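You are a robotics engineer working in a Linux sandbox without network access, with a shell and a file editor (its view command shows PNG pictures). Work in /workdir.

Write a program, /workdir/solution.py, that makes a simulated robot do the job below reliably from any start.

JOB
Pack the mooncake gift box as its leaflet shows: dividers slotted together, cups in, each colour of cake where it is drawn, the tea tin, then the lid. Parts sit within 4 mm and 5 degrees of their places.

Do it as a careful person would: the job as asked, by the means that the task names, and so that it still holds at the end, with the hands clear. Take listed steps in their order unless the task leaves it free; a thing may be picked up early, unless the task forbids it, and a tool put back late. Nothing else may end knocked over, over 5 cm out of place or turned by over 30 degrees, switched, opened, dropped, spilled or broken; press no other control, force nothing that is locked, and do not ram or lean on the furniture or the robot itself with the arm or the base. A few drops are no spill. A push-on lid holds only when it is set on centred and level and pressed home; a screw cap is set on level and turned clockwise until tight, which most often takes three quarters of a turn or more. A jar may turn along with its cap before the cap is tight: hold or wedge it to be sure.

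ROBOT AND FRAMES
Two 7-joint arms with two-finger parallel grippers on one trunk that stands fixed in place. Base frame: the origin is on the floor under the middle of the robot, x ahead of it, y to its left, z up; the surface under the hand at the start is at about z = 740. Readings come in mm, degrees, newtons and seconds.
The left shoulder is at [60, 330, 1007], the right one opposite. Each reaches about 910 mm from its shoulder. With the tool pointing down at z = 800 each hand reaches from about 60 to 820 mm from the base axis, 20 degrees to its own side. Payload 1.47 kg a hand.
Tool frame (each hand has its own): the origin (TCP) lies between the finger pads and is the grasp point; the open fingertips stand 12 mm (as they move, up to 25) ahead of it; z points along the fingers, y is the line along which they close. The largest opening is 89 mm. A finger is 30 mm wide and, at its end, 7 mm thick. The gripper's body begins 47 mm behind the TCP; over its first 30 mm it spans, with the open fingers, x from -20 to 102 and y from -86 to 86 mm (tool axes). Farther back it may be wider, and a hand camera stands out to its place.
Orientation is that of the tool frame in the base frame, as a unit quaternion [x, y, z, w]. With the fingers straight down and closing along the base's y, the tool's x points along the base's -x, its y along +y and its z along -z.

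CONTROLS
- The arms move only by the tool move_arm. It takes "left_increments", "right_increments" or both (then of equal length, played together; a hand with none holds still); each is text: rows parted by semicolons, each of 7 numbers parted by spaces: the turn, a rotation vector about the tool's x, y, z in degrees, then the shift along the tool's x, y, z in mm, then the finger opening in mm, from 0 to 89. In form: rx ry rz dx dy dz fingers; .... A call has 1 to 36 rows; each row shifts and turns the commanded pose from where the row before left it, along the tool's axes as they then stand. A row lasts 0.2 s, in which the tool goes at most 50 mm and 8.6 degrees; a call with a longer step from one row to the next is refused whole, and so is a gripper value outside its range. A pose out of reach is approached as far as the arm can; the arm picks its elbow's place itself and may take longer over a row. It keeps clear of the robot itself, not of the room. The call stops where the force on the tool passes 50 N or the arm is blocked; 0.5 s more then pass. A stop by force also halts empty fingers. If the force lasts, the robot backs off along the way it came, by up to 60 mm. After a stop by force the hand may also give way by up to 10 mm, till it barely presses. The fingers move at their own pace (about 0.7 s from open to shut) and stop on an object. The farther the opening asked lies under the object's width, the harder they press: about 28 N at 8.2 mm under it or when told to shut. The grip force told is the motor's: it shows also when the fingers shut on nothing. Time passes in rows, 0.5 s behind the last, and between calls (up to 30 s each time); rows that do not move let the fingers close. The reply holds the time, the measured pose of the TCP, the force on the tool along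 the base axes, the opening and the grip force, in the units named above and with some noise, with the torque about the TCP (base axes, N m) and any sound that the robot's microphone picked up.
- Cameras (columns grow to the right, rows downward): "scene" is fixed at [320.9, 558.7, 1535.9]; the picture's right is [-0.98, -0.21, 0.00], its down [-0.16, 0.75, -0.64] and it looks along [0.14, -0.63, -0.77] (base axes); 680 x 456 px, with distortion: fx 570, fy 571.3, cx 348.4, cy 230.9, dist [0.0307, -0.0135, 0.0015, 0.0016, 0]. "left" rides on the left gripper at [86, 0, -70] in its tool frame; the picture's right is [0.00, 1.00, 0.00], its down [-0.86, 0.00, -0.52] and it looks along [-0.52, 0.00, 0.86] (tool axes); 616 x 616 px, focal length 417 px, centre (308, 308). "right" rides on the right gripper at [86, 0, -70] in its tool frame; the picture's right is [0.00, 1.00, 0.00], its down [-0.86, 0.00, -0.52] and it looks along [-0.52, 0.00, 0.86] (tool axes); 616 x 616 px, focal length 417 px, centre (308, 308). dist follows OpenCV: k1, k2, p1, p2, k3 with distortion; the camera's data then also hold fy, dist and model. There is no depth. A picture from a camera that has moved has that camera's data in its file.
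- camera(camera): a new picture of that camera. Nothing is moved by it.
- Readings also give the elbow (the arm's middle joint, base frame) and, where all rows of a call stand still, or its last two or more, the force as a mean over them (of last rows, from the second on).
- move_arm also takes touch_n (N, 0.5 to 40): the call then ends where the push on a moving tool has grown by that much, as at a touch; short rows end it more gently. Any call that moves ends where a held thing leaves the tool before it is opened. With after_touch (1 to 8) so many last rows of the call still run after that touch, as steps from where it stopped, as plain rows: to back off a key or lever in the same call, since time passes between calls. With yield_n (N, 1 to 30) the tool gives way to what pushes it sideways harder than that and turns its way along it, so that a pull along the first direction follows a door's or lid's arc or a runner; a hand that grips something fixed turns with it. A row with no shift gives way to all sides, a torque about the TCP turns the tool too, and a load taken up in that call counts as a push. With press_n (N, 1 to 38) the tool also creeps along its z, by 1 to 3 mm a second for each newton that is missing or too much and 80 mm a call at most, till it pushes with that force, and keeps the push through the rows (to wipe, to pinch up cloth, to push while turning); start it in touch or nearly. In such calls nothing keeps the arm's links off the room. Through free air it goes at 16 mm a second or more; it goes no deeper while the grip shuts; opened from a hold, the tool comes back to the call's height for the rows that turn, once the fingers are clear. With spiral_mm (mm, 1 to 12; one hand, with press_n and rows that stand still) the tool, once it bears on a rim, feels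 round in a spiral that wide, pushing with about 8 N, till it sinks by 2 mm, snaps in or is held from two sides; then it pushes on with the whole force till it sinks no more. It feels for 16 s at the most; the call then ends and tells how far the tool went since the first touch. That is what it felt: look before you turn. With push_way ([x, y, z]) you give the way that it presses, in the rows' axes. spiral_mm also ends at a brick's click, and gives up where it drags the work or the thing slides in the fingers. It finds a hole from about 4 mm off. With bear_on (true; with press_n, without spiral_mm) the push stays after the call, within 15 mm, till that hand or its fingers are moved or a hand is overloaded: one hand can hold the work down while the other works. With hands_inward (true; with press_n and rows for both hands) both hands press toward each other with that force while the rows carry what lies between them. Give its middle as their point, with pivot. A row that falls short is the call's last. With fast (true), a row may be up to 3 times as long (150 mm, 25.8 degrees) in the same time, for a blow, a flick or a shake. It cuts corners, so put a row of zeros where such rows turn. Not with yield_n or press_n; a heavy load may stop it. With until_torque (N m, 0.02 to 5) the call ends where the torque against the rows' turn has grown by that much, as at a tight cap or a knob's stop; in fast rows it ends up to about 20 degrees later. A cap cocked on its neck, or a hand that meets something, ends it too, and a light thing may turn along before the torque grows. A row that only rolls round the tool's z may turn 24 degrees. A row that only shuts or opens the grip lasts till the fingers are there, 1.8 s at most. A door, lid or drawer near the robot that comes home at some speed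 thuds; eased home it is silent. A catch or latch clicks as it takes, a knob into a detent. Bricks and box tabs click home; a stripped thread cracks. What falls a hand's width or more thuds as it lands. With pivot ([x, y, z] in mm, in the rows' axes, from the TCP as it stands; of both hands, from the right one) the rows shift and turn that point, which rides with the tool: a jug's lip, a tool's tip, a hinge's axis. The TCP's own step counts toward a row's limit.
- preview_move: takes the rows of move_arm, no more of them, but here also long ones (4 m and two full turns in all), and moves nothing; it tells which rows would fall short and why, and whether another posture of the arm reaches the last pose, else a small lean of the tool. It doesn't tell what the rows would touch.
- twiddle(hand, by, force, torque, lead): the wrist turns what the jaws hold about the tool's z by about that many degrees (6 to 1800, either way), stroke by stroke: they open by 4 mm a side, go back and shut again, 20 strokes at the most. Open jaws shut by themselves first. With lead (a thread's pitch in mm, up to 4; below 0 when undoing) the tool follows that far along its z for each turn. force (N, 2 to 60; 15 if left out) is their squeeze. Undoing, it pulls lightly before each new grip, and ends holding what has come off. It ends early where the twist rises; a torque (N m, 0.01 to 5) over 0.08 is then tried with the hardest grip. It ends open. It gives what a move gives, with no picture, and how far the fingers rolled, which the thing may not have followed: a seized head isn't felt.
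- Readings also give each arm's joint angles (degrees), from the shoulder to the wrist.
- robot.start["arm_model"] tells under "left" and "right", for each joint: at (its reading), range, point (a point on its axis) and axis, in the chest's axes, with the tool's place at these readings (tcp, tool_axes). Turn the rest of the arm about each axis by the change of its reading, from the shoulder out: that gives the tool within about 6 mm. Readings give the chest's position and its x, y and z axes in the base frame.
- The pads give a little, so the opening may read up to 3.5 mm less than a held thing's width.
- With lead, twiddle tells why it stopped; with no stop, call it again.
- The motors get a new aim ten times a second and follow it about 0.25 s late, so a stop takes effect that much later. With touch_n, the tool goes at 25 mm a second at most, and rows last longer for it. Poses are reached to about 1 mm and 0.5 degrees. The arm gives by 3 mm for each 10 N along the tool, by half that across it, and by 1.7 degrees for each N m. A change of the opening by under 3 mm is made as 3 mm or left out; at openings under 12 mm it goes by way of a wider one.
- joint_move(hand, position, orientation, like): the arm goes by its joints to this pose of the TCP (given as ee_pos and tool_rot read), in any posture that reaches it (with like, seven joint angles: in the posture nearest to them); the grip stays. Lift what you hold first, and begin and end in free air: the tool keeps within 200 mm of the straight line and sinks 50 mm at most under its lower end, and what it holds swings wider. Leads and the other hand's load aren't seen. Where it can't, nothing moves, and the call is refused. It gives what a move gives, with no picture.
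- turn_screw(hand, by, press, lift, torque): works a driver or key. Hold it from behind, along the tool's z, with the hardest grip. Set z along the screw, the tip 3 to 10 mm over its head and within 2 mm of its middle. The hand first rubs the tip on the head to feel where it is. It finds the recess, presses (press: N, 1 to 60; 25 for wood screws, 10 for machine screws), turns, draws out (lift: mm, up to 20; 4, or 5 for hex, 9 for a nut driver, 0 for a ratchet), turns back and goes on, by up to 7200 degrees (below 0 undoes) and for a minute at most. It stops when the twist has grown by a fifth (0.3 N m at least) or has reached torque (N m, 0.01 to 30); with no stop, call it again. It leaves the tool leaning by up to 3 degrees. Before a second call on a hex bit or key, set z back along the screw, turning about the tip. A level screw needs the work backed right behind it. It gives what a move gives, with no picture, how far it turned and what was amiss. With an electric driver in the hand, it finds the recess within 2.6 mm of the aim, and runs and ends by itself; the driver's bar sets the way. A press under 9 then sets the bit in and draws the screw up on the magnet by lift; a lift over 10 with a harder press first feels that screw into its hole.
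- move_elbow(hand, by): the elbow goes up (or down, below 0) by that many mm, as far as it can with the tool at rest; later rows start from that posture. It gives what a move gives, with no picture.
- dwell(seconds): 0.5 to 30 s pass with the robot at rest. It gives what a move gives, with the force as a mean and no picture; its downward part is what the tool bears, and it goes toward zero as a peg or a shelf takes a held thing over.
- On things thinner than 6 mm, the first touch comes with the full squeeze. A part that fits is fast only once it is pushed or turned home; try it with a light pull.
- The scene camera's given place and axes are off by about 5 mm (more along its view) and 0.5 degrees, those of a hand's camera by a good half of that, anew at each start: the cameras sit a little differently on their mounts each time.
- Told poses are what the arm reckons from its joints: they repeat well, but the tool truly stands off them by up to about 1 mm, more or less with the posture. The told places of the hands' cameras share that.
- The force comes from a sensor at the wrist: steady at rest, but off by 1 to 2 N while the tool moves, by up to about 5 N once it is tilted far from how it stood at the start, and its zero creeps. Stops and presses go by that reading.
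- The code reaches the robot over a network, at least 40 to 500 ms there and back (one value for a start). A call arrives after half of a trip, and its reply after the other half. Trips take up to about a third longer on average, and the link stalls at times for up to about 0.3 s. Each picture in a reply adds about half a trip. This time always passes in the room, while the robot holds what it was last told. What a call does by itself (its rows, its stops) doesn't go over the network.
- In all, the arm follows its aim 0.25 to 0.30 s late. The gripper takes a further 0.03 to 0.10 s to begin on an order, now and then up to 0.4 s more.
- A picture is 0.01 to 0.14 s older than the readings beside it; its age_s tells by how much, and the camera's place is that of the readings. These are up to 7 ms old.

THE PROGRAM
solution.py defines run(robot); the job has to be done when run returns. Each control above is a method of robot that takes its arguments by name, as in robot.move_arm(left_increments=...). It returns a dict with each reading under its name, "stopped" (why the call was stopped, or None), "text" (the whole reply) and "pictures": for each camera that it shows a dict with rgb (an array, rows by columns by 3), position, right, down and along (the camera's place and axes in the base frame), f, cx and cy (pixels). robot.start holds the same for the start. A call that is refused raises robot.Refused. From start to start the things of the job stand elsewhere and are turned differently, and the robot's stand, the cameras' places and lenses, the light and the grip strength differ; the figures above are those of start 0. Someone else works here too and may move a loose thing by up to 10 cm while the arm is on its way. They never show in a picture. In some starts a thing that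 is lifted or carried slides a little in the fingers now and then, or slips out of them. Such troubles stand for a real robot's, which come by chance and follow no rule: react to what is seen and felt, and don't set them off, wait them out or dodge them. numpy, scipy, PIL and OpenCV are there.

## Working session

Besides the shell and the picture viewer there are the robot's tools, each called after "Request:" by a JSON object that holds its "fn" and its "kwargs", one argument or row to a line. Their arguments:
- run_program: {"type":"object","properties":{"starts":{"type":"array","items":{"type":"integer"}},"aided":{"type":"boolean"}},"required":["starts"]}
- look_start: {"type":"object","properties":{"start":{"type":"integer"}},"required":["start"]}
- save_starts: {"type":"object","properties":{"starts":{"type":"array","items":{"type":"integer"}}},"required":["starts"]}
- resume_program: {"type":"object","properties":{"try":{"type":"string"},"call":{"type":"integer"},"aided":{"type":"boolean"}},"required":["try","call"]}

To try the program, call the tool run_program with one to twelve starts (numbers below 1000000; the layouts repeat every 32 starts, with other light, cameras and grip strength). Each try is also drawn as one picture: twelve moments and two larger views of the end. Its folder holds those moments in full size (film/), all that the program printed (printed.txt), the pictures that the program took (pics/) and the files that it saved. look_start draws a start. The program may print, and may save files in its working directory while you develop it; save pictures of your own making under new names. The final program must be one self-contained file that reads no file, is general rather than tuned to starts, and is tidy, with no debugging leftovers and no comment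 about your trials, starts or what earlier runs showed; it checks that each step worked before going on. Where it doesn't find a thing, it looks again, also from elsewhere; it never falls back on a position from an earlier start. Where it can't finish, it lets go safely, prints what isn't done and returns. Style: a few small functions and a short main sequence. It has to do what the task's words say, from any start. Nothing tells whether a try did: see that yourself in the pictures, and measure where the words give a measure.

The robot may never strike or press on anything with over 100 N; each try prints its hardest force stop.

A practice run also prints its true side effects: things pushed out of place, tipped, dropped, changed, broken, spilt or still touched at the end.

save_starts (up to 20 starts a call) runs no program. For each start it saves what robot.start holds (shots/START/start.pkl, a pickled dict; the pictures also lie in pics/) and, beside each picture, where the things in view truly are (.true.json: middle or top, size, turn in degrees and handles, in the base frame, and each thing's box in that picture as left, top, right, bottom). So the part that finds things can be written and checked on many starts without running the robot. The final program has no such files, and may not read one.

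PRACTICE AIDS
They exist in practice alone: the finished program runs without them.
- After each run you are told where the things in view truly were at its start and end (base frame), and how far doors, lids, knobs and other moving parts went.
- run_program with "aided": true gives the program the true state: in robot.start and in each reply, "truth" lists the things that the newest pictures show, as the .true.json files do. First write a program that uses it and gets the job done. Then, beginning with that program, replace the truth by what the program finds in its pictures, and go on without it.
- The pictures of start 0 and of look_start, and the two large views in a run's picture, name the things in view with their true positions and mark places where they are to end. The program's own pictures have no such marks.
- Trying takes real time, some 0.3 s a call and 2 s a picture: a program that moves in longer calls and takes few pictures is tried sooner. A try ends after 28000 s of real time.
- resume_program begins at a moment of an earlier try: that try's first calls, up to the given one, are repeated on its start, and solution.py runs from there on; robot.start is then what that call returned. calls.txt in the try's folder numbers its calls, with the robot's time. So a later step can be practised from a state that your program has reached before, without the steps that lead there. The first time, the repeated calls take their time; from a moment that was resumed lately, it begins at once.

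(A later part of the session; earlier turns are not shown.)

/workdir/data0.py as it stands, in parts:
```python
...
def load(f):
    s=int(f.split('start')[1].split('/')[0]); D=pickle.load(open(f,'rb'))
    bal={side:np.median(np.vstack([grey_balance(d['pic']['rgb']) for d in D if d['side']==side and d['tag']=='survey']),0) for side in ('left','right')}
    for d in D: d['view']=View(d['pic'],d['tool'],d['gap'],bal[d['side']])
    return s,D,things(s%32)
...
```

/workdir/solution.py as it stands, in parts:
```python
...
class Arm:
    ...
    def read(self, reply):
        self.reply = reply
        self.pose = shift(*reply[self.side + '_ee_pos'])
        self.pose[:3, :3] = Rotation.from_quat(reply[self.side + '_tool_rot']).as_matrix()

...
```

```bash
cd /workdir && cat mk.sh && wc -l core.py core2.py core3.py tail.py final.py && cat core.py
```

```text
cd /workdir; cat core.py core2.py core3.py > final.py; cat final.py tail.py > solution.py; python3 -m py_compile solution.py && wc -l final.py
  437 core.py
  203 core2.py
  177 core3.py
  104 tail.py
  817 final.py
 1738 total
"""Packs the mooncake gift box: dividers, cups, cakes, tea tin, lid.

Things are found by fitting their known shapes to the hand cameras' pictures. Each part is then moved
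until a fresh look shows it in its place. Poses are 4x4 matrices; units are mm, degrees and newtons.
"""
import time
from collections import namedtuple
from contextlib import suppress
from itertools import cycle, islice, product

import cv2
import numpy as np
from numpy.linalg import inv, norm
from scipy import ndimage
from scipy.spatial.transform import Rotation


class Trouble(Exception):
    """A step did not work; look again before going on."""


# ---------------------------------------------------------------- geometry

def shift(x=0., y=0., z=0.):
    pose = np.eye(4)
    pose[:3, 3] = x, y, z
    return pose


def turn(x=0., y=0., z=0.):
    pose = np.eye(4)
    pose[:3, :3] = cv2.Rodrigues(np.radians([float(x), y, z]))[0]
    return pose


def angles(pose):
    return np.degrees(cv2.Rodrigues(pose[:3, :3])[0][:, 0])


def tilt_and_yaw(pose):
    """Splits a pose's turn into a tilt about the base's x and y, and a yaw about its own z."""
    axis = np.array([-pose[1, 2], pose[0, 2]])
    tilt = axis * np.degrees(np.arccos(np.clip(pose[2, 2], -1, 1))) / max(norm(axis), 1e-9)
    upright = turn(*-tilt) @ pose
    return tilt, np.degrees(np.arctan2(upright[1, 0], upright[0, 0]))


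def apply(pose, points):
    return points @ pose[:3, :3].T + pose[:3, 3]


def grid(*axes):
    return np.stack(np.meshgrid(*axes, indexing='ij'), -1).reshape(-1, len(axes))


DOWN = turn(y=180)

# ---------------------------------------------------------------- the kit

TABLE = 740.

Kind = namedtuple('Kind', [
    'size',
    'corner',    # radius of the footprint's corners
    'rings',     # of the outline: height from -1 to 1, inset
    'wall',      # thickness, if it is hollow
    'symmetry',  # the turn that leaves it the same
    'gaps',      # finger openings: to come in, to hold, to let go
    'holds',     # of the fingertips: along the part, depth under its top, spin
    'play',      # how far it may shift and turn in the fingers, about its own axes
    'fall',      # height from which it is let go
], defaults=(0, ((-1, 0), (1, 0)), 0, 180, (), (), (5, .5, 4, 1, 5, 0), 0))
BOARD = Kind((340, 740, 12))
BOX = Kind((152, 222, 48), wall=3)
LID = Kind((161, 231, 19), symmetry=360, gaps=(50, 0, 40), holds=[(0, -9, spin) for spin in (0, 90, 180, 270)],
           play=(2, 2, 2, 2, 2, 3))
MOON = Kind((85.5, 85.5, 19), 42.75, ((1, 0),))  # the gold disc on the lid
LONG = Kind((214, 3, 36), gaps=(20, 0, 15), holds=((-20, 15, 0),), play=(4, .3, .5, .2, .5, .3))
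SHORT = LONG._replace(size=(144, 3, 36), holds=((-25, 15, 0),))
DIVIDERS = LONG, SHORT
CUP = Kind((57, 57, 18), 9, ((-1, 2.2), (1, 1.2)), 2, 90, (18, 41, 22), ((0, 11, 0),), (5, 1, 3, 2, 4, 3))
CAKE = Kind((46, 46, 31), 23, ((-1, 1), (.62, .2), (1, 2.3)), 0, 22.5, (62, 40, 51), ((0, 19, 0), (0, 13.5, 0)), fall=.5)
TIN = Kind((53.2, 53.2, 41), 26.6, ((-1, 1.3), (.5, 0), (1, 0)), 0, 22.5, (70, 50, 59), ((0, 18, 0), (0, 7, 0)), fall=3.5)

# The leaflet's plan, about the box's middle: x away from the emblem, y to the left.
CELLS = {'yellow': (37.25, -73), 'pink': (37.25, 0), 'green': (37.25, 73),
         'white': (-37.25, -73), 'purple': (-37.25, 73)}
TIN_CELL = (-37.25, 0)

# hue range, saturation range, value range, share of brightness to ignore at edges
COLOURS = {'wood': (13, 36, .18, .75, 45, 999, .5), 'red': (-12, 12, .48, 1, 40, 999, 1),
           'pale red': (-8, 8, .3, 1, 110, 999, 1), 'yellow': (35, 64, .21, 1, 80, 999, .5),
           'gold': (37, 62, .33, 1, 70, 999, .5), 'teal': (62, 185, .2, 1, 22, 999, .5),
           'green': (75, 130, .2, 1, 50, 999, .5), 'pink': (-45, -8, .15, .62, 70, 999, .5),
           'purple': (240, 305, .2, 1, 45, 999, .5), 'white': (0, 360, 0, .2, 100, 999, 0),
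           'black': (0, 360, 0, 1, 0, 84, 0), 'sheen': (25, 62, .12, 1, 215, 999, .5)}


class Thing:
    """A rounded block about its middle; goal is its place in the packed box."""

    def __init__(self, name, kind, *colours, goal=None, marks=()):
        self.name, self.kind, self.colours, self.goal, self.shapes = name, kind, colours, goal, (self, *marks)
        self.pose, self.seen, self.packed = None, False, False
        self.half, self.small = np.array(kind.size) / 2, max(kind.size) < 100
        arcs = np.radians(np.linspace(0, 90, 7) + 90 * np.arange(4)[:, None])
        spokes = np.dstack([np.cos(arcs), np.sin(arcs)])
        hubs = np.array([[[1, 1]], [[-1, 1]], [[-1, -1]], [[1, -1]]]) * (self.half[:2] - kind.corner)
        self.points = np.unique([(*p, z * self.half[2]) for z, inset in kind.rings
                                 for p in (hubs + (kind.corner - inset) * spokes).reshape(-1, 2)], axis=0)

    def beside(self, points):
        """Distance outside the footprint, for points in the thing's own frame."""
        q = np.abs(points[..., :2]) - self.half[:2] + self.kind.corner
        return norm(np.maximum(q, 0), axis=-1) + np.minimum(q.max(-1), 0) - self.kind.corner

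    def distance(self, points, pose=None):
        """Distance of points in the base frame from the thing; below zero inside it."""
        points = apply(inv(self.pose if pose is None else pose), points)
        side, z = self.beside(points), points[..., 2]
        over = np.abs(z) - self.half[2]
        solid = np.hypot(np.maximum(side, 0), np.maximum(over, 0)) + np.minimum(np.maximum(side, over), 0)
        if not self.kind.wall:
            return solid
        return np.maximum(solid, np.minimum(-side, z + self.half[2]) - self.kind.wall)

    def covers(self, points, margin=0.):
        return self.pose is not None and self.beside(apply(inv(self.pose), points)) < margin


def parts_in_order():
    parts = [Thing('long divider', LONG, 'yellow', 'sheen', goal=shift(z=-2) @ turn(z=90))]
    parts += [Thing('short divider', SHORT, 'yellow', 'sheen', goal=shift(0, y, -2)) for y in (-36.5, 36.5)]
    parts += [Thing(f'cup for the {c} cake', CUP, 'black', goal=shift(*xy, -11)) for c, xy in CELLS.items()]
    parts += [Thing(f'{c} cake', CAKE, c, goal=shift(*xy, -1)) for c, xy in CELLS.items()]
    return parts + [Thing('tea tin', TIN, 'gold', 'teal', 'sheen', goal=shift(*TIN_CELL, .5)),
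                    Thing('lid', LID, 'red', 'pale red', goal=shift(z=17.5), marks=[Thing('moon', MOON, 'yellow', 'sheen')])]


# ---------------------------------------------------------------- the hands

def tip(gap):
    """How far the fingertips stand ahead of the TCP."""
    return np.interp(gap, [0, 15, 30, 46, 57, 70, 89], [24, 24.8, 24.4, 22.6, 20.7, 17.7, 12])


def finger_blocks(gap):
    """Both fingers as blocks (x, y and z ranges in the tool frame): pad, its back, linkage."""
    pad, end = gap / 2, tip(gap)
    return [block for s in (-1, 1) for block in (((-15, 15), (s * pad, s * (pad + 7)), (end - 42, end)),
                                                 ((-9, 9), (s * pad, s * (pad + 12.5)), (end - 45, end - 9)),
                                                 ((-15, 15), (s * pad, s * 86), (-50, end - 40)))]


def hand_points(gap):
    body = [((-25, 25), (-90, 90), (-77, -37)), ((-25, 108), (-38, 38), (-105, -40)), ((-65, 50), (-50, 50), (-230, -75))]
    return np.vstack([grid(*(np.linspace(a, b, int(abs(b - a) / spacing) + 2) for a, b in block))
                      for block, spacing in zip(finger_blocks(gap) + body, (5, 7, 18) * 2 + (25, 25, 40))])


class Arm:
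    def __init__(self, robot, side):
        self.robot, self.side = robot, side
        self.sign = 1 if side == 'left' else -1
        self.shoulder = np.add(robot.start['chest position'], robot.start['arm_model'][side]['point'][0])
        self.rest = shift(400, 400 * self.sign, 1080) @ turn(z=-90 * self.sign) @ DOWN
        self.gap, self.parked = 89, False
        self.mount, self.doubt, self.greys = np.eye(4), 6., []
        self.read(robot.start)
        self.aim = self.pose

    def call(self, control, **arguments):
        try:
            self.read(control(**arguments))
        except self.robot.Refused as refusal:
            raise Trouble(refusal)
        if self.reply['stopped']:
            self.aim = self.pose

    def read(self, reply):
        self.reply = reply
        self.pose = shift(*reply[self.side + '_ee_pos'])
        self.pose[:3, :3] = Rotation.from_quat(reply[self.side + '_tool_rot']).as_matrix()

    def posture(self, pose):
        """The wrist's bearing from the shoulder, its roll from there, and how far the arm is stretched."""
        up = -pose[:3, 2]
        wrist = pose[:3, 3] + 247 * up - self.shoulder
        bearing = np.degrees(np.arctan2(wrist[1], wrist[0]))
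        roll = (tilt_and_yaw(pose @ DOWN)[1] - bearing) % 360
        return bearing, roll, np.hypot(norm(np.cross(wrist, up)) - 76, wrist @ up)

    def reaches(self, pose):
        _, roll, stretch = self.posture(pose)
        return 20 < roll < 340 and 200 < stretch < 632 and -pose[2, 2] > .7

    def coordinates(self, pose):
        """Position, tilt, and the yaw counted so that no way leads through the wrist's stop."""
        return np.r_[pose[:3, 3], tilt_and_yaw(pose @ DOWN)[0], sum(self.posture(pose)[:2])]

    def effort(self, start, end):
        way = self.coordinates(end) - self.coordinates(start)
        return norm(way[:3]) / 300 + norm(way[3:]) / 60

    def rows(self, poses, step):
        rows, last = [], self.aim
        for pose in poses:
            a, b = self.coordinates(last), self.coordinates(pose)
            count = int(max(norm((b - a)[:3]) / step, norm((b - a)[3:]) / 7)) + 1
            for q in np.linspace(a, b, count + 1)[1:]:
                pose = shift(*q[:3]) @ turn(*q[3:5]) @ turn(z=q[5]) @ DOWN
                change, last = inv(last) @ pose, pose
                rows.append(' '.join(f'{v:.3f}' for v in (*angles(change), *change[:3, 3], self.gap)))
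        return rows

    def move(self, *poses, gap=None, step=40, **options):
        """Goes through the poses. False if a touch ended it; Trouble if anything else did."""
        self.gap, self.parked = self.gap if gap is None else gap, False
        rows = self.rows(poses, step)
        for i in range(0, len(rows), 36):
            self.call(self.robot.move_arm, **{self.side + '_increments': ';'.join(rows[i:i + 36])}, **options)
            if self.reply['stopped']:
                break
        if not self.reply['stopped'] and norm((self.pose - poses[-1])[:3, 3]) > 3:
            self.grip(self.gap)
        miss, stop = inv(poses[-1]) @ self.pose, self.reply['stopped']
        if not stop and norm(miss[:3, 3]) < 5:
            self.aim = poses[-1] @ shift(*.3 * miss[:3, 3]) @ turn(*.3 * angles(miss))
            return True
        self.aim = self.pose
        if stop and 'as was asked' in stop:
            return False
        raise Trouble(stop or f'the {self.side} arm fell short')

    def travel(self, pose, **options):
        """Goes to a pose by a way that leads over the things on the table."""
        self.move(*(shift(z=max(0, TABLE + 135 - p[2, 3])) @ p for p in (self.aim, pose)), pose, **options)

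    def settle(self, pose):
        """Corrects how far the hand was left beside a pose; its height stays."""
        for _ in range(3):
            if norm((self.pose - pose)[:2, 3]) > .35:
                self.aim, pose = (shift(z=self.aim[2, 3] - p[2, 3]) @ p for p in (self.pose, pose))
                self.move(pose)

    def grip(self, gap):
        """Stands still for a moment, with the fingers at this opening."""
        self.gap = gap
        self.call(self.robot.move_arm, **{self.side + '_increments': ';'.join([f'0 0 0 0 0 0 {gap}'] * 3)})

    def park(self):
        if not self.parked:
            if self.pose[2, 3] < TABLE + 180:
                self.move(shift(z=TABLE + 190 - self.aim[2, 3]) @ self.aim)
            self.call(self.robot.joint_move, hand=self.side, position=self.rest[:3, 3].tolist(),
                      orientation=Rotation.from_matrix(self.rest[:3, :3]).as_quat().tolist(),
                      like=[0, -10, 0, 110, 0, 80, 90])
            self.aim, self.parked = self.pose, True

    def look(self):
        time.sleep(.2)  # a picture is a little older than its readings, so the arm has to be at rest
        return View(self.robot.camera(camera=self.side)['pictures'][self.side], self)


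# ---------------------------------------------------------------- seeing

class View:
    """A picture from a hand camera, with the fingers masked out."""

    def __init__(self, picture, arm):
        self.arm, self.f, self.centre = arm, picture['f'], np.array([picture['cx'], picture['cy']]) - .5
        self.told = shift(*picture['position'])
        self.told[:3, :3] = np.transpose([picture['right'], picture['down'], picture['along']])
        rgb = cv2.GaussianBlur(np.float32(picture['rgb']), (0, 0), .7)
        if len(arm.greys) < 2:
            pixels = rgb[:365:4, ::4].reshape(-1, 3)
            pixels = pixels[(pixels.max(1) < 240) & (pixels.min(1) > np.maximum(70, .7 * pixels.max(1)))]
            arm.greys.append(pixels / pixels.mean(1, keepdims=True))
        balance = np.median(np.vstack([np.float32([1, 1, 1])] + arm.greys), 0)
        self.tone, self.masks = np.sqrt(rgb + 4), {}
        self.hsv = cv2.cvtColor(np.minimum(rgb / balance, 255 / balance.max()), cv2.COLOR_RGB2HSV)
        self.free = np.ones(rgb.shape[:2], np.float32)
        for block in finger_blocks(arm.reply[arm.side + '_finger_gap']):
            cv2.fillConvexPoly(self.free, cv2.convexHull(np.int32(self.project(apply(arm.pose, grid(*block))))), 0)
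        self.free = cv2.erode(self.free, np.ones((15, 15)))
        self.free[-20:] = 0

    def eye(self):
        return (self.told @ self.arm.mount)[:3, 3]

    def project(self, points, change=np.eye(4)):
        q = apply(inv(self.told @ self.arm.mount @ change), points)
        return self.centre + self.f * q[..., :2] / np.maximum(q[..., 2:], 1)

    def mask(self, colours, light=1.):
        """How well each pixel has one of the colours, if it gets this share of the light."""
        if (colours, light) not in self.masks:
            h, s, v = cv2.split(self.hsv / np.float32([1, 1, light]))
            self.masks[colours, light] = np.max(
                [(((h - h0) % 360 <= h1 - h0) & (s >= s0) & (s <= s1) & (v >= v0)) * np.clip((v1 - v) / 50, 0, 1)
                 for h0, h1, s0, s1, v0, v1, _ in map(COLOURS.get, colours)], axis=0)
        return self.masks[colours, light]


def sample(image, pixels):
    return cv2.remap(image, np.float32(pixels), None, cv2.INTER_LINEAR)


def outline(thing, pose, view, change):
    """Points of the thing along its outline in a picture, with outward normals and weights."""
    pixels = view.project(apply(pose, thing.points), change)
    a = cv2.convexHull(np.float32(pixels), returnPoints=False)[:, 0]
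    b = np.roll(a, -1)
    length = norm(pixels[b] - pixels[a], axis=1) + 1e-6
    count = np.ceil(np.minimum(length, 900) ** .6 / 2).astype(int)
    side = np.repeat(np.arange(len(a)), count)
    share = np.concatenate([(np.arange(n) + .5) / n for n in count])[:, None]
    points = thing.points[a[side]] * (1 - share) + thing.points[b[side]] * share
    normals = (pixels[b] - pixels[a])[:, ::-1] * [1, -1] / length[:, None]
    return points, normals[side], np.minimum(length / count / 6, 1)[side]


def hidden(points, eye, screens):
    """Which of the points lie behind one of the screening things."""
    towards = (eye - points) / norm(eye - points, axis=1, keepdims=True)
    rays = points + np.arange(3, 110, 3.)[:, None, None] * towards
    return np.any([thing.distance(rays).min(0) < .5 for thing in screens] + [np.zeros(len(points))], axis=0)


Edges = namedtuple('Edges', 'points normals pixels trust weight sides')


def edges(thing, pose, view, change, reach, screens):
    """Looks across the outline, up to reach pixels, for where the thing's colour ends."""
    points, normals, weight = outline(thing, pose, view, change)
    pixels = view.project(apply(pose, points), change)
    weight *= (sample(view.free, pixels[None])[0] > .99) & ~hidden(apply(pose, points), view.eye(), screens)
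    sides = np.argmax(abs(points[:, :2]) / thing.half[:2], axis=1) | 2 * (thing.kind is MOON)
    if thing.kind in DIVIDERS:  # its two ends count apart, for they tell its length
        sides = np.round(.75 * points[:, 0] / thing.half[0])
    if thing.kind is BOX:  # a glossy wall that is seen at a flat angle mirrors the board
        eye = abs(apply(inv(pose), view.eye()))
        weight *= (points[:, 2] > thing.half[2] - 1) | (eye - thing.half > .3 * eye[2])[sides]
    in_shade = thing.small and any(t.kind is BOX and t.covers(pose[:3, 3]) for t in screens)
    if in_shade:  # too little light reaches its foot
        weight *= points[:, 2] > -2
    t = np.arange(-int(reach) - 5, int(reach) + 6.)
    lines = pixels[:, None] + t[:, None] * normals[:, None]
    contrast = np.eye(3) - COLOURS[thing.colours[0]][-1] / 3
    slope = norm(np.gradient(sample(view.tone, lines), axis=1) @ contrast, axis=2)
    colour = sample(view.mask(thing.colours, .46 if in_shade and thing.kind is CUP else 1.), lines)
    beyond = -.7 if 'white' in thing.colours else -1  # the steel table looks white as well
    ending = ndimage.correlate1d(colour, np.r_[1, 1, 1, .5, 0, beyond * np.r_[.5, 1, 1, 1]] / 3.5, axis=1)
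    peak = (slope == ndimage.maximum_filter1d(slope, 3, axis=1)) & (abs(t) < t[-3]) & (sample(view.free, lines) > .99)
    worth = peak * np.sqrt(slope) * (np.maximum(ending, 0) + .2) * np.exp(-.5 * (t / (reach + 1)) ** 2)
    i, k = np.arange(len(points)), worth.argmax(1).clip(1, len(t) - 2)
    a, b, c = slope[i, k - 1], slope[i, k], slope[i, k + 1]
    offset = t[k] + np.clip((a - c) / np.minimum(2 * (a + c - 2 * b), -1e-6), -.5, .5)
    trust = peak[i, k] * np.minimum(b / .4, 1) * np.clip(1.5 * ending[i, k] + .3, 0, 1)
    return Edges(points, normals, pixels + offset[:, None] * normals, trust * weight, weight, sides)


Fit = namedtuple('Fit', 'score newest weakest pose mount')


def fit(thing, guess, views, spread, screens=()):
    """Moves the thing from a guess until its outline meets the pictures' edges.

    spread says how far each unknown may go: the thing's shift and turn in its own frame, and then, if
    given, those of the camera on its mount. The scores are the shares of the outline that were met: in
    all, in the newest picture, and on the worst pair of sides.
    """
    spread = np.r_[spread, np.zeros(12 - len(spread)), .5]
    loose, x = np.flatnonzero(spread), np.zeros(13)
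    sights = list(product(views, thing.shapes))

    def poses(x):
        return guess @ shift(*x[:3]) @ turn(*x[3:6]), shift(*x[6:9]) @ turn(*x[9:12])

    def misses(x):
        pose, change = poses(x)
        return np.concatenate([((view.project(apply(pose, e.points), change) - e.pixels) * e.normals).sum(1)
                               for (view, _), e in zip(sights, found)]) + x[12]

    for millimetres in (9, 9, 6, 4, 2.5, 1.5, 1, 1):
        pose, change = poses(x)
        reaches = np.array([max(2.5, max(millimetres, view.arm.doubt) * view.f / norm(view.eye() - guess[:3, 3]))
                            for view, _ in sights])
        found = [edges(shape, pose, view, change, reach, screens) for (view, shape), reach in zip(sights, reaches)]
        trust, counts = np.concatenate([e.trust for e in found]), [len(e.trust) for e in found]
        width, miss, step = np.repeat(reaches / 2, counts), misses(x), np.zeros(len(loose))
        slopes = np.array([misses(x + .01 * np.eye(13)[i]) - miss for i in loose]) / .01
        for _ in range(4):
            weight = trust / (2 * width * (1 + ((miss + step @ slopes) / width) ** 2)) ** 2
            step = -np.linalg.solve(slopes * weight @ slopes.T + np.diag(spread[loose] ** -2),
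                                    slopes * weight @ miss + x[loose] / spread[loose] ** 2)
        x[loose] += step
    met, seen = trust * np.exp(-.35 * (misses(x) / width) ** 2), np.concatenate([e.weight for e in found])
    newest, sides = np.repeat([view is views[-1] for view, _ in sights], counts), np.concatenate([e.sides for e in found])
    return Fit(met.sum() / max(seen.sum(), 11 * len(views)), met[newest].sum() / max(seen[newest].sum(), 8),
               min((met[sides == k].sum() + 1) / (seen[sides == k].sum() + 2) for k in set(sides)), *poses(x))


def flatten(views, image, ground):
    """The mean over the views of image(view, pixels), laid over a grid of points."""
    pixels = [view.project(ground) for view in views]
    seen = [sample(view.free, p) for view, p in zip(views, pixels)]
    return sum(image(view, p) * s for view, p, s in zip(views, pixels, seen)) / (sum(seen) + .3)


def bearings(image, faint):
    """The direction of an image's edges as a doubled angle, so that their sign doesn't matter."""
    slope = np.dot(np.dstack(np.gradient(image)), [1, 1j])
    return slope ** 2 / (abs(slope) ** 2 + faint ** 2)


def candidates(thing, views, height, allowed):
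    """Level poses at which the pictures, laid flat, have the thing's colour and outline; best first."""
    xs, ys = np.arange(150, 1000, 4.), np.arange(-700, 700, 4.)
    ground = grid(xs, ys, [height]).reshape(len(xs), len(ys), 3)
    colour = flatten(views, lambda view, p: sample(view.mask(thing.colours), p), ground + [0, 0, thing.half[2] / 2])
    lines = flatten(views, lambda view, p: bearings(sample(view.tone, p).mean(2), .2), ground + [0, 0, thing.half[2]])
    span = 4. * np.arange(-int(norm(thing.half) / 4) - 6, int(norm(thing.half) / 4) + 7)
    yaws = [0] if thing.kind.symmetry < 90 else np.arange(0, min(thing.kind.symmetry, 180), 270 / thing.half.max())
    likeness = []
    for yaw in yaws:
        beside = thing.beside(apply(turn(z=-yaw), grid(span, span, [0]))).reshape(len(span), -1)
        zones = (beside > -16) & (beside < max(2 - thing.half.min(), -2)), (beside > 8) & (beside < 20)
        inner, outer = (cv2.filter2D(colour, -1, zone / zone.sum()) for zone in zones)
        rim = bearings(beside, .2) * (abs(beside) < 4) / (abs(beside) < 4).sum()
        outlined = cv2.filter2D(lines.real, -1, rim.real) + cv2.filter2D(lines.imag, -1, rim.imag)
        likeness.append(inner - outer + 3 * inner * outlined)
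    peaks = np.max(likeness, 0) * allowed(ground)
    while peaks.max() > .15:
        i, j = np.unravel_index(peaks.argmax(), peaks.shape)
        peaks[norm(ground - ground[i, j], axis=2) < 35] = 0
        yield shift(*ground[i, j]) @ turn(z=yaws[np.argmax([image[i, j] for image in likeness])])
```

```bash
cd /workdir && cat core2.py
```

```text
def best(fits):
    return max(fits, key=lambda found: found.score)


def convincing(thing, found):
    return found.score > .38 and (found.weakest > .28 or thing.kind is BOARD)


class Bench:
    """What is known of the things on the table."""

    def __init__(self):
        self.board, self.box = Thing('board', BOARD, 'wood'), Thing('box', BOX, 'red', 'pale red')
        self.parts = parts_in_order()
        self.lid = self.parts[-1]

    def others(self, thing=None):
        things = [self.lid] if thing is self.box else [self.box] + self.parts
        return [t for t in things if t is not thing and t.pose is not None]

    def goal(self, part):
        return self.box.pose @ part.goal

    def in_place(self, part, tolerance=2.5):
        miss, symmetry = inv(self.goal(part)) @ part.pose, part.kind.symmetry
        tilt, yaw = tilt_and_yaw(miss)
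        twist = min(yaw % symmetry, -yaw % symmetry) * (symmetry >= 90)
        lengthwise = .4 if part.kind in DIVIDERS else 1  # the walls hide a divider's ends, and hold them
        return part.seen and max(norm(miss[:3, 3] * [lengthwise, 1, .6]), twist - 1,
                                 norm(tilt) / (4 if part.small else 1)) < tolerance

    def levelled(self, thing, pose):
        """The thing's pose if it stands level at this place."""
        point = pose[:3, 3]
        height = TABLE + thing.half[2] + BOARD.size[2] * (thing is not self.board and self.board.covers(point, 15))
        if thing.goal is not None and self.box.covers(point):
            height = self.goal(thing)[2, 3]
        return shift(*point[:2], height) @ turn(z=tilt_and_yaw(pose)[1])

    def is_borne(self, thing, pose):
        """Whether the thing would rest on something in this pose, and neither float nor sink in."""
        points = apply(pose, thing.points)
        ground = TABLE + BOARD.size[2] * self.board.covers(points, -12) + BOX.wall * self.box.covers(points)
        gaps = [t.distance(points) for t in [self.board] + self.others(thing) if t.seen]
        return -5 < np.min([points[:, 2] - ground] + gaps) < 8

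    def best_fit(self, thing, guess, views):
        """Fits the thing as standing level and, for a part, as leaning or raised."""
        point, spin, upright = guess[:3, 3], 20 * (thing.kind.symmetry >= 90), self.levelled(thing, guess)
        screens = [t for t in self.others(thing) if t.kind in (BOX, *DIVIDERS) and t.distance(point) < 60]
        slides = (0, -13, 13, -26, 26) if thing.kind in DIVIDERS and not self.box.covers(point) else (0,)
        leans = ((25, 0), (-25, 0), (0, 25), (0, -25)) if thing.small else ()

        def fits(starts, play=0):
            return [fit(thing, start, views, (10, 10, play, play, play, spin), screens) for start in starts]

        level = best(fits(upright @ shift(x) for x in slides))
        if thing.goal is None:
            return level
        loose = best(fits([guess] + [upright @ turn(*lean) for lean in leans], play=12))
        level = best([level] + fits([self.levelled(thing, loose.pose)]))
        overhangs = self.board.covers(level.pose[:3, 3], 22) and not self.board.covers(level.pose[:3, 3], 2)
        handicap = 1 if overhangs else 1.25  # things seldom lean, except over the board's edge
        if loose.score < handicap * level.score or thing.small and not self.is_borne(thing, loose.pose):
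            return level
        differs = max(norm(tilt_and_yaw(loose.pose)[0]), abs(loose.pose - level.pose)[2, 3]) > 4.3
        return loose if differs else level._replace(score=loose.score / handicap)

    def put(self, thing, pose):
        thing.pose = pose @ turn(z=180) if thing.kind in (BOX, LID) and pose[0, 0] < 0 else pose
        thing.seen = True
        for part in self.parts:
            if part.packed:
                part.pose = self.goal(part)

    def track(self, thing, views):
        """Measures a thing anew near where it is thought to be; True if it is there."""
        found, thing.seen = self.best_fit(thing, thing.pose, views), False
        if convincing(thing, found) and (found.newest > .22 or len(views) > 2):
            self.put(thing, found.pose)
        return thing.seen

    def search(self, thing, views):
        """Seeks a thing all over the board and around where it was last."""
        rivals = [t for t in self.others(thing) if t.seen
                  and (thing.kind in (t.kind, LONG, SHORT) or not (t is self.box or t.packed))]

        def allowed(points):
            taken = np.any([t.covers(points, 12) for t in rivals], axis=0)
            return thing is self.board or (self.board.covers(points, 30) | thing.covers(points, 120)) & ~taken

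        height = TABLE + thing.half[2] + BOARD.size[2] * (thing is not self.board)
        guesses = islice(candidates(thing, views, height, allowed), 8 if thing is self.lid else 5)
        fits = [self.best_fit(thing, guess, views) for guess in guesses]
        fits = [f for f in fits if convincing(thing, f) and allowed(f.pose[:3, 3])]
        if fits:
            self.put(thing, best(fits).pose)

    def update(self, things, views):
        """Confirms the things that are where they were, and seeks the others, the larger ones first."""
        lost = [thing for thing in things if thing.pose is None or not self.track(thing, views)]
        for thing in sorted(lost, key=lambda t: -t.half.max()):
            if thing.kind is not SHORT or self.parts[0].seen:  # else a piece of the long one could pass for it
                self.search(thing, views)

    def find(self, thing, views):
        self.update([thing], views)
        if not thing.seen:
            raise Trouble(f'the {thing.name} was not found')

    def box_is_open(self):
        return self.lid.pose is None or not self.box.covers(self.lid.pose[:3, 3], 40)

    def clearance(self, points, part=None, back=240):
        """How near a hand's points come to the things, the table, and the leaflet that leans behind the box."""
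        x, y, z = apply(inv(self.box.pose), points).T
        room = min(points[:, 2].min() - TABLE, np.maximum(back + .7 * (z + 36) - x, -310 - y).min())
        low = points[points[:, 2] < TABLE + 110]
        for thing in self.others(part):
            near = low[norm(low - thing.pose[:3, 3], axis=1) < norm(thing.half) + 10]
            room = min(room, thing.distance(near).min(initial=10))
        return room

    def free_spots(self, part):
        """Level poses on the board with room around them, those near the box first."""
        points = apply(self.board.pose, grid(np.arange(-135, 136, 27), np.arange(-330, 91, 28), [6 + part.half[2]]))
        points = points[~np.any([t.covers(points, 44) for t in self.others()], axis=0)]
        return [shift(*p) for p in sorted(points, key=lambda p: norm(p - self.box.pose[:3, 3]))]


# ---------------------------------------------------------------- planning

Plan = namedtuple('Plan', 'cost arm gap hold start end')


def way_up(pose, hold):
    """The tool's poses as it lifts a part: along the part's own axis, then straight up."""
    clear = pose @ shift(z=22) @ hold
    return clear, shift(z=55) @ clear


def holds(part, lean):
    """Poses of the tool in the part's frame; a leaning fingertip's corner stays above the part's base."""
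    for (along, depth, spin), sign in product(part.kind.holds, {np.sign(lean), -np.sign(lean)}):
        depth = min(depth, part.kind.size[2] - 6.5 - 15 * np.sin(np.radians(lean)))
        yield depth, (turn(z=spin) @ shift(along, 0, part.half[2] - depth) @ turn(y=sign * lean) @ DOWN
                      @ shift(z=-tip(part.kind.gaps[1])))


def stances(bench, arms, part, pose, hold, gap, margin):
    """The turns of a part's pose at which an arm can come down with this hold, and the room it has."""
    points, back = hand_points(gap), max(240, (inv(bench.box.pose) @ pose)[0, 3] + 30)
    for spin in np.arange(0, 360, part.kind.symmetry):
        turned = pose @ turn(z=spin)
        way = turned @ hold, turned @ shift(z=10) @ hold, *way_up(turned, hold)
        able = [arm for arm in arms if all(map(arm.reaches, way))]
        if able:
            room = bench.clearance(np.vstack([apply(stop, points) for stop in way]), part, back)
            if room > margin:
                yield from ((arm, turned, min(room - margin, 4)) for arm in able)


def plan_move(bench, arms, part, start, end):
    """The best way for one arm to take a part from start to end, leaning as little as it can; or None."""
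    come_in, _, let_go = part.kind.gaps
    gap, margin = (min(come_in, let_go), -1) if bench.box.covers(start[:3, 3]) else (come_in, 2)
    for lean in (0, 7, 15, 22, 30, 38, 45):
        plans = []
        for depth, hold in holds(part, lean):
            ends = list(stances(bench, arms, part, end @ shift(z=part.kind.fall), hold, let_go, .5))
            starts = stances(bench, arms, part, start, hold, gap, margin) if ends else ()
            for arm, a, room in starts:
                cost = arm.effort(arm.pose, a @ hold) + 2 * arm.parked - room - depth / 5
                plans += [Plan(cost + arm.effort(a @ hold, b @ hold) / 2 - 3 * room, arm, gap, hold, a, b)
                          for other, b, room in ends if other is arm]
        if plans:
            return min(plans, key=lambda plan: plan.cost)


def plan_step(bench, arms, part):
    """A move to the part's place or, if no one hold serves both ends, to a spot where it is taken anew."""
    goal = bench.goal(part)
    plan = plan_move(bench, arms, part, part.pose, goal)
    for spot in bench.free_spots(part) if part.small and not plan else ():
        plan = plan_move(bench, arms, part, spot, goal) and plan_move(bench, arms, part, part.pose, spot)
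        if plan:
            break
    if not plan:
        raise Trouble(f'no hand can get at the {part.name}')
    return plan


def viewpoint(bench, arm, thing, near, low=False):
    """A pose, turned much like the one named near, from which the arm's camera looks down on the thing."""
    offset = shift(-25, 0, -110) if low else shift(-55, -45, -125) if thing.small else shift(25, -45, -210)
    over = shift(*thing.pose[:3, 3]) @ turn(z=tilt_and_yaw(near @ DOWN)[1])
    for away, lean in sorted(product(range(-180, 180, 20), (0, 15, -15, 30, -30)), key=lambda c: abs(c[0]) + 3 * abs(c[1])):
        pose = over @ turn(z=away) @ turn(y=lean) @ DOWN @ offset
        if arm.reaches(pose) and bench.clearance(apply(pose, hand_points(89))) > 9:
            return pose
    raise Trouble(f'the {thing.name} is out of reach')
```

```bash
cd /workdir && cat core3.py; echo ------; cat tail.py; echo ------; diff final.py runs/025_start1/solution.py | head -100
```

```text
# ---------------------------------------------------------------- the job

NUDGES = ((0, 0), (1.3, 0), (-1.3, 0), (0, 1.6), (0, -1.6), (2.6, 0), (-2.6, 0),
          (1.6, 1.8), (-1.6, -1.8), (1.6, -1.8), (-1.6, 1.8))


class Packer:
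    def __init__(self, robot):
        self.arms, self.bench = [Arm(robot, 'left'), Arm(robot, 'right')], Bench()
        self.box_measurer = None
        self.lookouts = cycle(((580, 350, 90), (510, 370, 105), (620, 300, 75)))

    def views(self, arm, poses):
        """Pictures from these poses, with the other arm out of the way."""
        self.arms[arm is self.arms[0]].park()
        views = []
        for pose in poses:
            arm.travel(pose, gap=89)
            views.append(arm.look())
        return views

    def survey(self):
        """Looks the table over, each time from other places, and finds what isn't packed yet."""
        bench, views, (x, z, yaw) = self.bench, [], next(self.lookouts)
        for arm, spots in zip(self.arms, (((x + 20, 200), (x - 100, 430)), ((x, -250), (x, -480)))):
            arm.park()
            views += self.views(arm, [shift(*xy, TABLE + z) @ turn(z=-yaw * arm.sign) @ DOWN for xy in spots])
        if bench.board.pose is None:
            bench.find(bench.board, views)
        bench.update([bench.lid], views)
        if bench.box_is_open():
            bench.find(bench.box, views)
            for arm in self.arms[::-1]:
                self.measure_box(arm)
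        bench.update([part for part in bench.parts if not part.packed], views)

    def measure_box(self, arm):
        """Measures the box from three sides; at first from two heights, which tells how the camera is mounted."""
        box = self.bench.box
        heights, mount = ((False, True), (9, 9, 9, .9, .9, .9)) if arm.doubt else ((False,), ())
        views = self.views(arm, [viewpoint(self.bench, arm, box, box.pose @ turn(z=side * arm.sign) @ DOWN, low)
                                 for side in (270, 180, 90) for low in heights])
        for _ in heights:
            found = fit(box, box.pose, views, (10, 10, 0, 0, 0, 5, *mount))
            if found.weakest < .4:
                raise Trouble('the box is not where it was')
            self.bench.put(box, found.pose)
            arm.mount, arm.doubt, self.box_measurer = arm.mount @ found.mount, 0, arm

    def measure(self, thing, views):
        if not self.bench.track(thing, views):
            raise Trouble(f'the {thing.name} is not where it was thought to be')

    def approach(self, part):
        """Measures a part from close by until the hand stands above it as the plan asks."""
        plan = plan_step(self.bench, self.arms, part)
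        for _ in range(3):
            arm, above = plan.arm, way_up(plan.start, plan.hold)[1]
            if arm is not self.box_measurer and self.bench.box_is_open():
                self.measure_box(arm)
            self.measure(part, self.views(arm, [viewpoint(self.bench, arm, part, above), above]))
            plan = plan_step(self.bench, self.arms, part)
            if plan.arm is arm and arm.effort(above, way_up(plan.start, plan.hold)[1]) < .3:
                return plan
        raise Trouble(f'found no steady way to take the {part.name}')

    def come_down(self, part, plan):
        arm, grasp, (clear, above) = plan.arm, plan.start @ plan.hold, way_up(plan.start, plan.hold)
        arm.travel(above, gap=plan.gap)
        if arm.move(clear, grasp, step=5, touch_n=4):
            arm.settle(grasp)
        if norm((arm.pose - grasp)[:3, 3]) > 5:
            arm.move(clear, above)
            raise Trouble(f'the hand met something on its way to the {part.name}')

    def take(self, arm, part):
        """Shuts the fingers in one go: small changes of their opening overshoot, which would dent a cake."""
        for gap in part.kind.gaps[1], max(part.kind.gaps[1] - 4, 0):
            arm.grip(gap)
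            if self.holding(arm, part):
                return
        raise Trouble(f'the fingers missed the {part.name}')

    def holding(self, arm, part):
        """As far as the readings tell; they don't show a cup, which is held from inside."""
        return part.kind is CUP or arm.reply[arm.side + '_grasp_force'] > 1.2 < arm.reply[arm.side + '_finger_gap']

    def check_hold(self, part, plan):
        """Looks that the box is still there, and how the part now sits in the fingers."""
        arm, box = plan.arm, self.bench.box
        view, expected = arm.look(), arm.pose @ inv(plan.hold)
        held = fit(part, expected, [view], part.kind.play)
        if not self.holding(arm, part) or part.small and held.score < .3:
            raise Trouble(f'the {part.name} is not in the hand')
        if box.covers(plan.end[:3, 3]) and part.kind is not LID:
            below = fit(box, box.pose, [view], (4, 4, 0, 0, 0, 1))
            if below.weakest < .15 or norm((below.pose - box.pose)[:3, 3]) > 4:
                raise Trouble('the box is not where it was')
        unmoved = part.small and norm((held.pose - expected)[:3, 3]) < 3.5
        return plan.hold if unmoved or held.score < .4 else inv(held.pose) @ arm.pose

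    def lower(self, arm, part, end, hold):
        """Lowers a part by feel; if it catches on an edge, it is tried a little to the side."""
        entry = shift(z=self.bench.box.pose[2, 3] + 36 + part.half[2] - end[2, 3])
        slack = 16 if part.kind in DIVIDERS else 7  # a divider may have slid down unseen
        for nudge in NUDGES:
            down = end @ shift(*nudge) @ hold
            arm.move(entry @ down, step=10)
            arm.settle(down)
            if arm.move(down, step=2.5, touch_n=3) or arm.pose[2, 3] < down[2, 3] + slack:
                if part.small:
                    arm.settle(end @ hold)
                part.pose = arm.pose @ inv(hold)
                return
            arm.move(entry @ down, step=10)
        raise Trouble(f'the {part.name} does not go down')

    def carry(self, part, plan):
        """Moves a part; if that goes wrong while it is held, it is put back."""
        arm = plan.arm
        try:
            self.take(arm, part)
            arm.move(*way_up(plan.start, plan.hold), step=10)
            arm.travel(way_up(plan.end, plan.hold)[1], step=25)
            self.lower(arm, part, plan.end, self.check_hold(part, plan))
        except Trouble as trouble:
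            if self.holding(arm, part) and 'left the tool' not in str(trouble):
                arm.travel(way_up(plan.start, plan.hold)[1], step=25)
                arm.move(way_up(plan.start, plan.hold)[0], plan.start @ plan.hold, step=2.5, touch_n=3)
            raise
        finally:
            arm.grip(part.kind.gaps[2])
            arm.move(*way_up(arm.aim @ inv(plan.hold), plan.hold), step=15)

    def transfer(self, part):
        """One move of a part, and a look at where it and the box are then."""
        bench, plan = self.bench, self.approach(part)
        if bench.in_place(part):
            return
        self.come_down(part, plan)
        self.carry(part, plan)
        arm = plan.arm
        views = self.views(arm, [arm.aim, viewpoint(bench, arm, part, arm.aim)])
        if bench.box_is_open():
            self.measure_box(arm)
        self.measure(part, views)

    def pack(self, part):
        """Works on a part until it is seen in its place; after any trouble the table is looked over anew."""
        unsure = not part.seen
        for attempt in range(8):
            try:
                if unsure:
                    self.survey()
                if part.pose is None:
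                    raise Trouble(f'the {part.name} was not found')
                if not self.bench.in_place(part):
                    self.transfer(part)
                part.packed, unsure = self.bench.in_place(part, 2.5 if attempt < 2 else 3.7), False
            except Trouble as trouble:
                print(f'{part.name}: {trouble}')
                unsure = True
            if part.packed:
                part.pose = self.bench.goal(part)
                break
        return part.packed


def run(robot):
    packer = Packer(robot)
    if not all(packer.pack(part) for part in packer.bench.parts):
        print('Not done:', ', '.join(part.name for part in packer.bench.parts if not part.packed))
    for arm in packer.arms:
        with suppress(Trouble):
            arm.park()
------


# ================================================================ development logging (not part of the final file)
import pickle, sys, time, traceback
np.set_printoptions(suppress=True, precision=1, linewidth=220)
LOG, REC, STATE = open('log.txt', 'w'), [], dict(truth=[], last=[], t=0, pics=0, calls=0)
NAMES = {BOX.size: 'mooncake box', LID.size: 'mooncake box lid', LONG.size: 'long divider', SHORT.size: 'short divider',
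         CUP.size: 'cake cup', CAKE.size: 'mooncake', TIN.size: 'tea tin'}


def log(*a):
    LOG.write(f"[{STATE['calls']} p{STATE['pics'] + 2} {STATE['t']:.0f}s] " + ' '.join(map(str, a)) + '\n')
    LOG.flush()


def versus(thing, pose):
    tilt, yaw = tilt_and_yaw(pose)
    text = f'{pose[:3, 3]} tilt {norm(tilt):.0f}'
    same = [t for t in STATE['truth'] if t['name'] == NAMES.get(thing.kind.size)]
    if same:
        p = (pose @ shift(z=12.5 * (thing.kind is LID)))[:3, 3]
        t = min(same, key=lambda t: norm(p - t['centre']))
        text += f" ERR {p - t['centre']} truetilt {t['tilt']}" + (f" dyaw {(yaw - t['yaw'] + 45) % 90 - 45:.1f}" if thing.kind.symmetry >= 90 else '')
    return text


class Spy:
    def __init__(self, robot):
        self.robot, self.start, self.Refused = robot, robot.start, robot.Refused
        self.keep('start', {}, robot.start)

    def keep(self, name, args, r):
        REC.append((name, args, {**r, 'pictures': {c: {k: v for k, v in p.items() if k != 'rgb'} for c, p in r.get('pictures', {}).items()}}))

    def __getattr__(self, name):
        def call(**args):
            STATE['calls'] += 1
            r = getattr(self.robot, name)(**args)
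            STATE['dt'] = r.get('t', STATE['t']) - STATE['t']
            STATE['t'] = r.get('t', STATE['t'])
            for line in r['text'].split('\n'):
                if not line.startswith(('left', 'right', 'chest', 't:', 'stopped in', 'taken')):
                    log('   said:', line[:200])
            self.keep(name, args, r)
            if name == 'camera':
                STATE['pics'] += 1
                STATE['truth'] = (r.get('truth') or []) + [t for t in STATE['last'] if STATE['t'] - t['when'] < 8]
                STATE['last'] = [{**t, 'when': STATE['t']} for t in r.get('truth') or []]
            if r.get('stopped'):
                side = 'left' if 'left_increments' in args else 'right'
                log('   stop:', r['stopped'], r[side + '_ee_pos'], r[side + '_contact_force'])
            return r
        return call


def wrap(owner, name, after):
    old = getattr(owner, name) if owner else globals()[name]

    def new(*a, **k):
        r = old(*a, **k)
        after(r, *a, **k)
        return r
    setattr(owner, name, new) if owner else globals().__setitem__(name, new)


def fitted(r, thing, guess, views, spread, screens=()):
    if spread[:6] == thing.kind.play:
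        d = inv(guess) @ r.pose
        log(f'  held {thing.name} {r.score:.2f} moved', d[:3, 3], angles(d), versus(thing, r.pose), '| guess', versus(thing, guess))
    if tuple(spread) == (4, 4, 0, 0, 0, 1):
        log(f'  hoverbox {r.score:.2f}/{r.weakest:.2f}', versus(thing, r.pose))
    if tuple(spread) == (10, 10, 0, 0, 0, 5):
        log(f'  rebox {r.score:.2f}/{r.weakest:.2f}', (r.pose - guess)[:2, 3], versus(thing, r.pose))
    if len(spread) == 12:
        log(f'  calib {r.score:.2f}/{r.weakest:.2f}', str(r.mount[:3, 3].round(2).tolist()).replace(',', ''), str(angles(r.mount).round(3).tolist()).replace(',', ''), versus(thing, r.pose))


def noted(self, *a):
    Exception.__init__(self, *a)
    log('TROUBLE', *a)


Trouble.__init__ = noted
wrap(None, 'fit', fitted)
wrap(Bench, 'best_fit', lambda r, *a: STATE.update(fit=r))
wrap(Bench, 'track', lambda r, b, t, v: log(f"  track {t.name} {r} {STATE['fit'].score:.2f}/{STATE['fit'].newest:.2f}/{STATE['fit'].weakest:.2f}", versus(t, STATE['fit'].pose),
                                            *(['togoal', (inv(b.goal(t)) @ t.pose)[:3, 3]] if t.goal is not None and b.box.covers(t.pose[:3, 3]) else [])))
wrap(Bench, 'search', lambda r, b, t, v: log(f'  search {t.name}', 'NOT FOUND' if not t.seen else t.pose[:3, 3], '' if not t.seen else f'{norm(tilt_and_yaw(t.pose)[0]):.0f}'))
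wrap(Packer, 'approach', lambda p, s, t: log(f'PLAN {t.name} {p.arm.side} lean {norm(tilt_and_yaw(p.hold @ DOWN)[0]):.0f}', np.array(p.arm.posture(p.start @ p.hold)), np.array(p.arm.posture(p.end @ p.hold)), 'to', p.end[:3, 3]))
wrap(Arm, 'grip', lambda r, a, *g: log(f"  grip {g[-1]} ({STATE['dt']:.1f}s):", a.reply[a.side + '_finger_gap'], a.reply[a.side + '_grasp_force'], a.pose[:3, 3], a.reply[a.side + '_contact_force'], a.reply[a.side + '_joint angles']))
wrap(Packer, 'pack', lambda r, s, t: log('PACKED' if r else 'GAVE UP', t.name))
real_run = run


def run(robot):
    t0 = time.process_time()
    try:
        real_run(Spy(robot))
    except BaseException:
        log(traceback.format_exc())
        print(traceback.format_exc()[-600:])
    finally:
        log('END cpu', time.process_time() - t0)
        pickle.dump(REC, open('rec.pkl', 'wb'))
------
817a818,844
> 
> 
> def run(robot):
>     out = open('log.txt', 'w')
>     p = Packer(robot); arm = p.arms[1]; p.arms[0].park(); arm.park()
>     arm.travel(shift(580, -480, 1090) @ turn(z=90) @ DOWN)
>     T = robot.camera(camera='right')['truth']
>     n = 0
>     for t in [t for t in T if t['name'] == 'mooncake' and t['tilt'] < 3 and t['centre'][0] < 700]:
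>         c = np.array(t['centre'], float)
>         others = np.array([o['centre'] for o in T if o is not t and o['name'] in ('mooncake', 'cake cup', 'tea tin')])
>         top = None
>         for yaw in range(0, 360, 15):
>             P = shift(*c[:2], c[2] + .5 + 15.5 - 13.5) @ turn(z=yaw) @ DOWN @ shift(z=-tip(40))
>             if arm.reaches(P) and arm.reaches(shift(z=90) @ P):
>                 room = min(norm(others[:, :2] - apply(P, np.array([0, s * 38., 0]))[:2], axis=1).min() for s in (1, -1))
>                 if top is None or room > top[0]: top = room, P, yaw
>         box = [o for o in T if o['name'] == 'mooncake box'][0]
>         if top is None or top[0] < 48 or c[1] > box['centre'][1] - 165: continue
>         P = top[1]
>         arm.travel(shift(z=70) @ P, gap=62); arm.move(P, step=5, touch_n=4); arm.settle(P)
>         row = []
>         for x in [41] * 14 + [40, 40, 41, 41]:
>             arm.grip(x); row.append(f"{arm.reply['right_grasp_force']:.1f}" + '*' * (x == 40))
>             arm.grip(51); arm.move(shift(z=5) @ P, gap=62); arm.move(P, step=5, touch_n=4)
>         print(*row, file=out, flush=True)
>         arm.move(shift(z=70) @ P)
```

```bash
cd /workdir && cp runs/025_start1/solution.py /tmp/griptest.py && python3 - <<'E'
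s=open('/tmp/griptest.py').read()
s=s.replace("box = [o for o in T if o['name'] == 'mooncake box'][0]","box = [o for o in robot.start['truth'] if o['name'] == 'mooncake box'][0]")
open('griptest.py','w').write(s)
open('solution.py','w').write(s)
E
python3 -m py_compile solution.py; tail -32 solution.py; python3 - <<'E'
import pickle,glob
for f in sorted(glob.glob('/workdir/runs/02[34]_start*/rec.pkl'))[:20]:
    R=pickle.load(open(f,'rb'))
    print(f, [t['name'] for t in R[0][2].get('truth',[])].count('mooncake box'))
E
```

```text
    if not all(packer.pack(part) for part in packer.bench.parts):
        print('Not done:', ', '.join(part.name for part in packer.bench.parts if not part.packed))
    for arm in packer.arms:
        with suppress(Trouble):
            arm.park()


def run(robot):
    out = open('log.txt', 'w')
    p = Packer(robot); arm = p.arms[1]; p.arms[0].park(); arm.park()
    arm.travel(shift(580, -480, 1090) @ turn(z=90) @ DOWN)
    T = robot.camera(camera='right')['truth']
    n = 0
    for t in [t for t in T if t['name'] == 'mooncake' and t['tilt'] < 3 and t['centre'][0] < 700]:
        c = np.array(t['centre'], float)
        others = np.array([o['centre'] for o in T if o is not t and o['name'] in ('mooncake', 'cake cup', 'tea tin')])
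        top = None
        for yaw in range(0, 360, 15):
            P = shift(*c[:2], c[2] + .5 + 15.5 - 13.5) @ turn(z=yaw) @ DOWN @ shift(z=-tip(40))
            if arm.reaches(P) and arm.reaches(shift(z=90) @ P):
                room = min(norm(others[:, :2] - apply(P, np.array([0, s * 38., 0]))[:2], axis=1).min() for s in (1, -1))
                if top is None or room > top[0]: top = room, P, yaw
        box = [o for o in robot.start['truth'] if o['name'] == 'mooncake box'][0]
        if top is None or top[0] < 48 or c[1] > box['centre'][1] - 165: continue
        P = top[1]
        arm.travel(shift(z=70) @ P, gap=62); arm.move(P, step=5, touch_n=4); arm.settle(P)
        row = []
        for x in [41] * 14 + [40, 40, 41, 41]:
            arm.grip(x); row.append(f"{arm.reply['right_grasp_force']:.1f}" + '*' * (x == 40))
            arm.grip(51); arm.move(shift(z=5) @ P, gap=62); arm.move(P, step=5, touch_n=4)
        print(*row, file=out, flush=True)
        arm.move(shift(z=70) @ P)
/workdir/runs/023_start59/rec.pkl 1
/workdir/runs/023_start60/rec.pkl 1
/workdir/runs/023_start61/rec.pkl 1
/workdir/runs/023_start62/rec.pkl 1
/workdir/runs/023_start63/rec.pkl 1
/workdir/runs/023_start66/rec.pkl 1
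/workdir/runs/023_start67/rec.pkl 1
/workdir/runs/023_start69/rec.pkl 1
/workdir/runs/023_start70/rec.pkl 1
/workdir/runs/023_start71/rec.pkl 1
/workdir/runs/023_start72/rec.pkl 1
/workdir/runs/023_start75/rec.pkl 1
/workdir/runs/024_start73/rec.pkl 1
/workdir/runs/024_start74/rec.pkl 1
/workdir/runs/024_start77/rec.pkl 1
/workdir/runs/024_start87/rec.pkl 1
```

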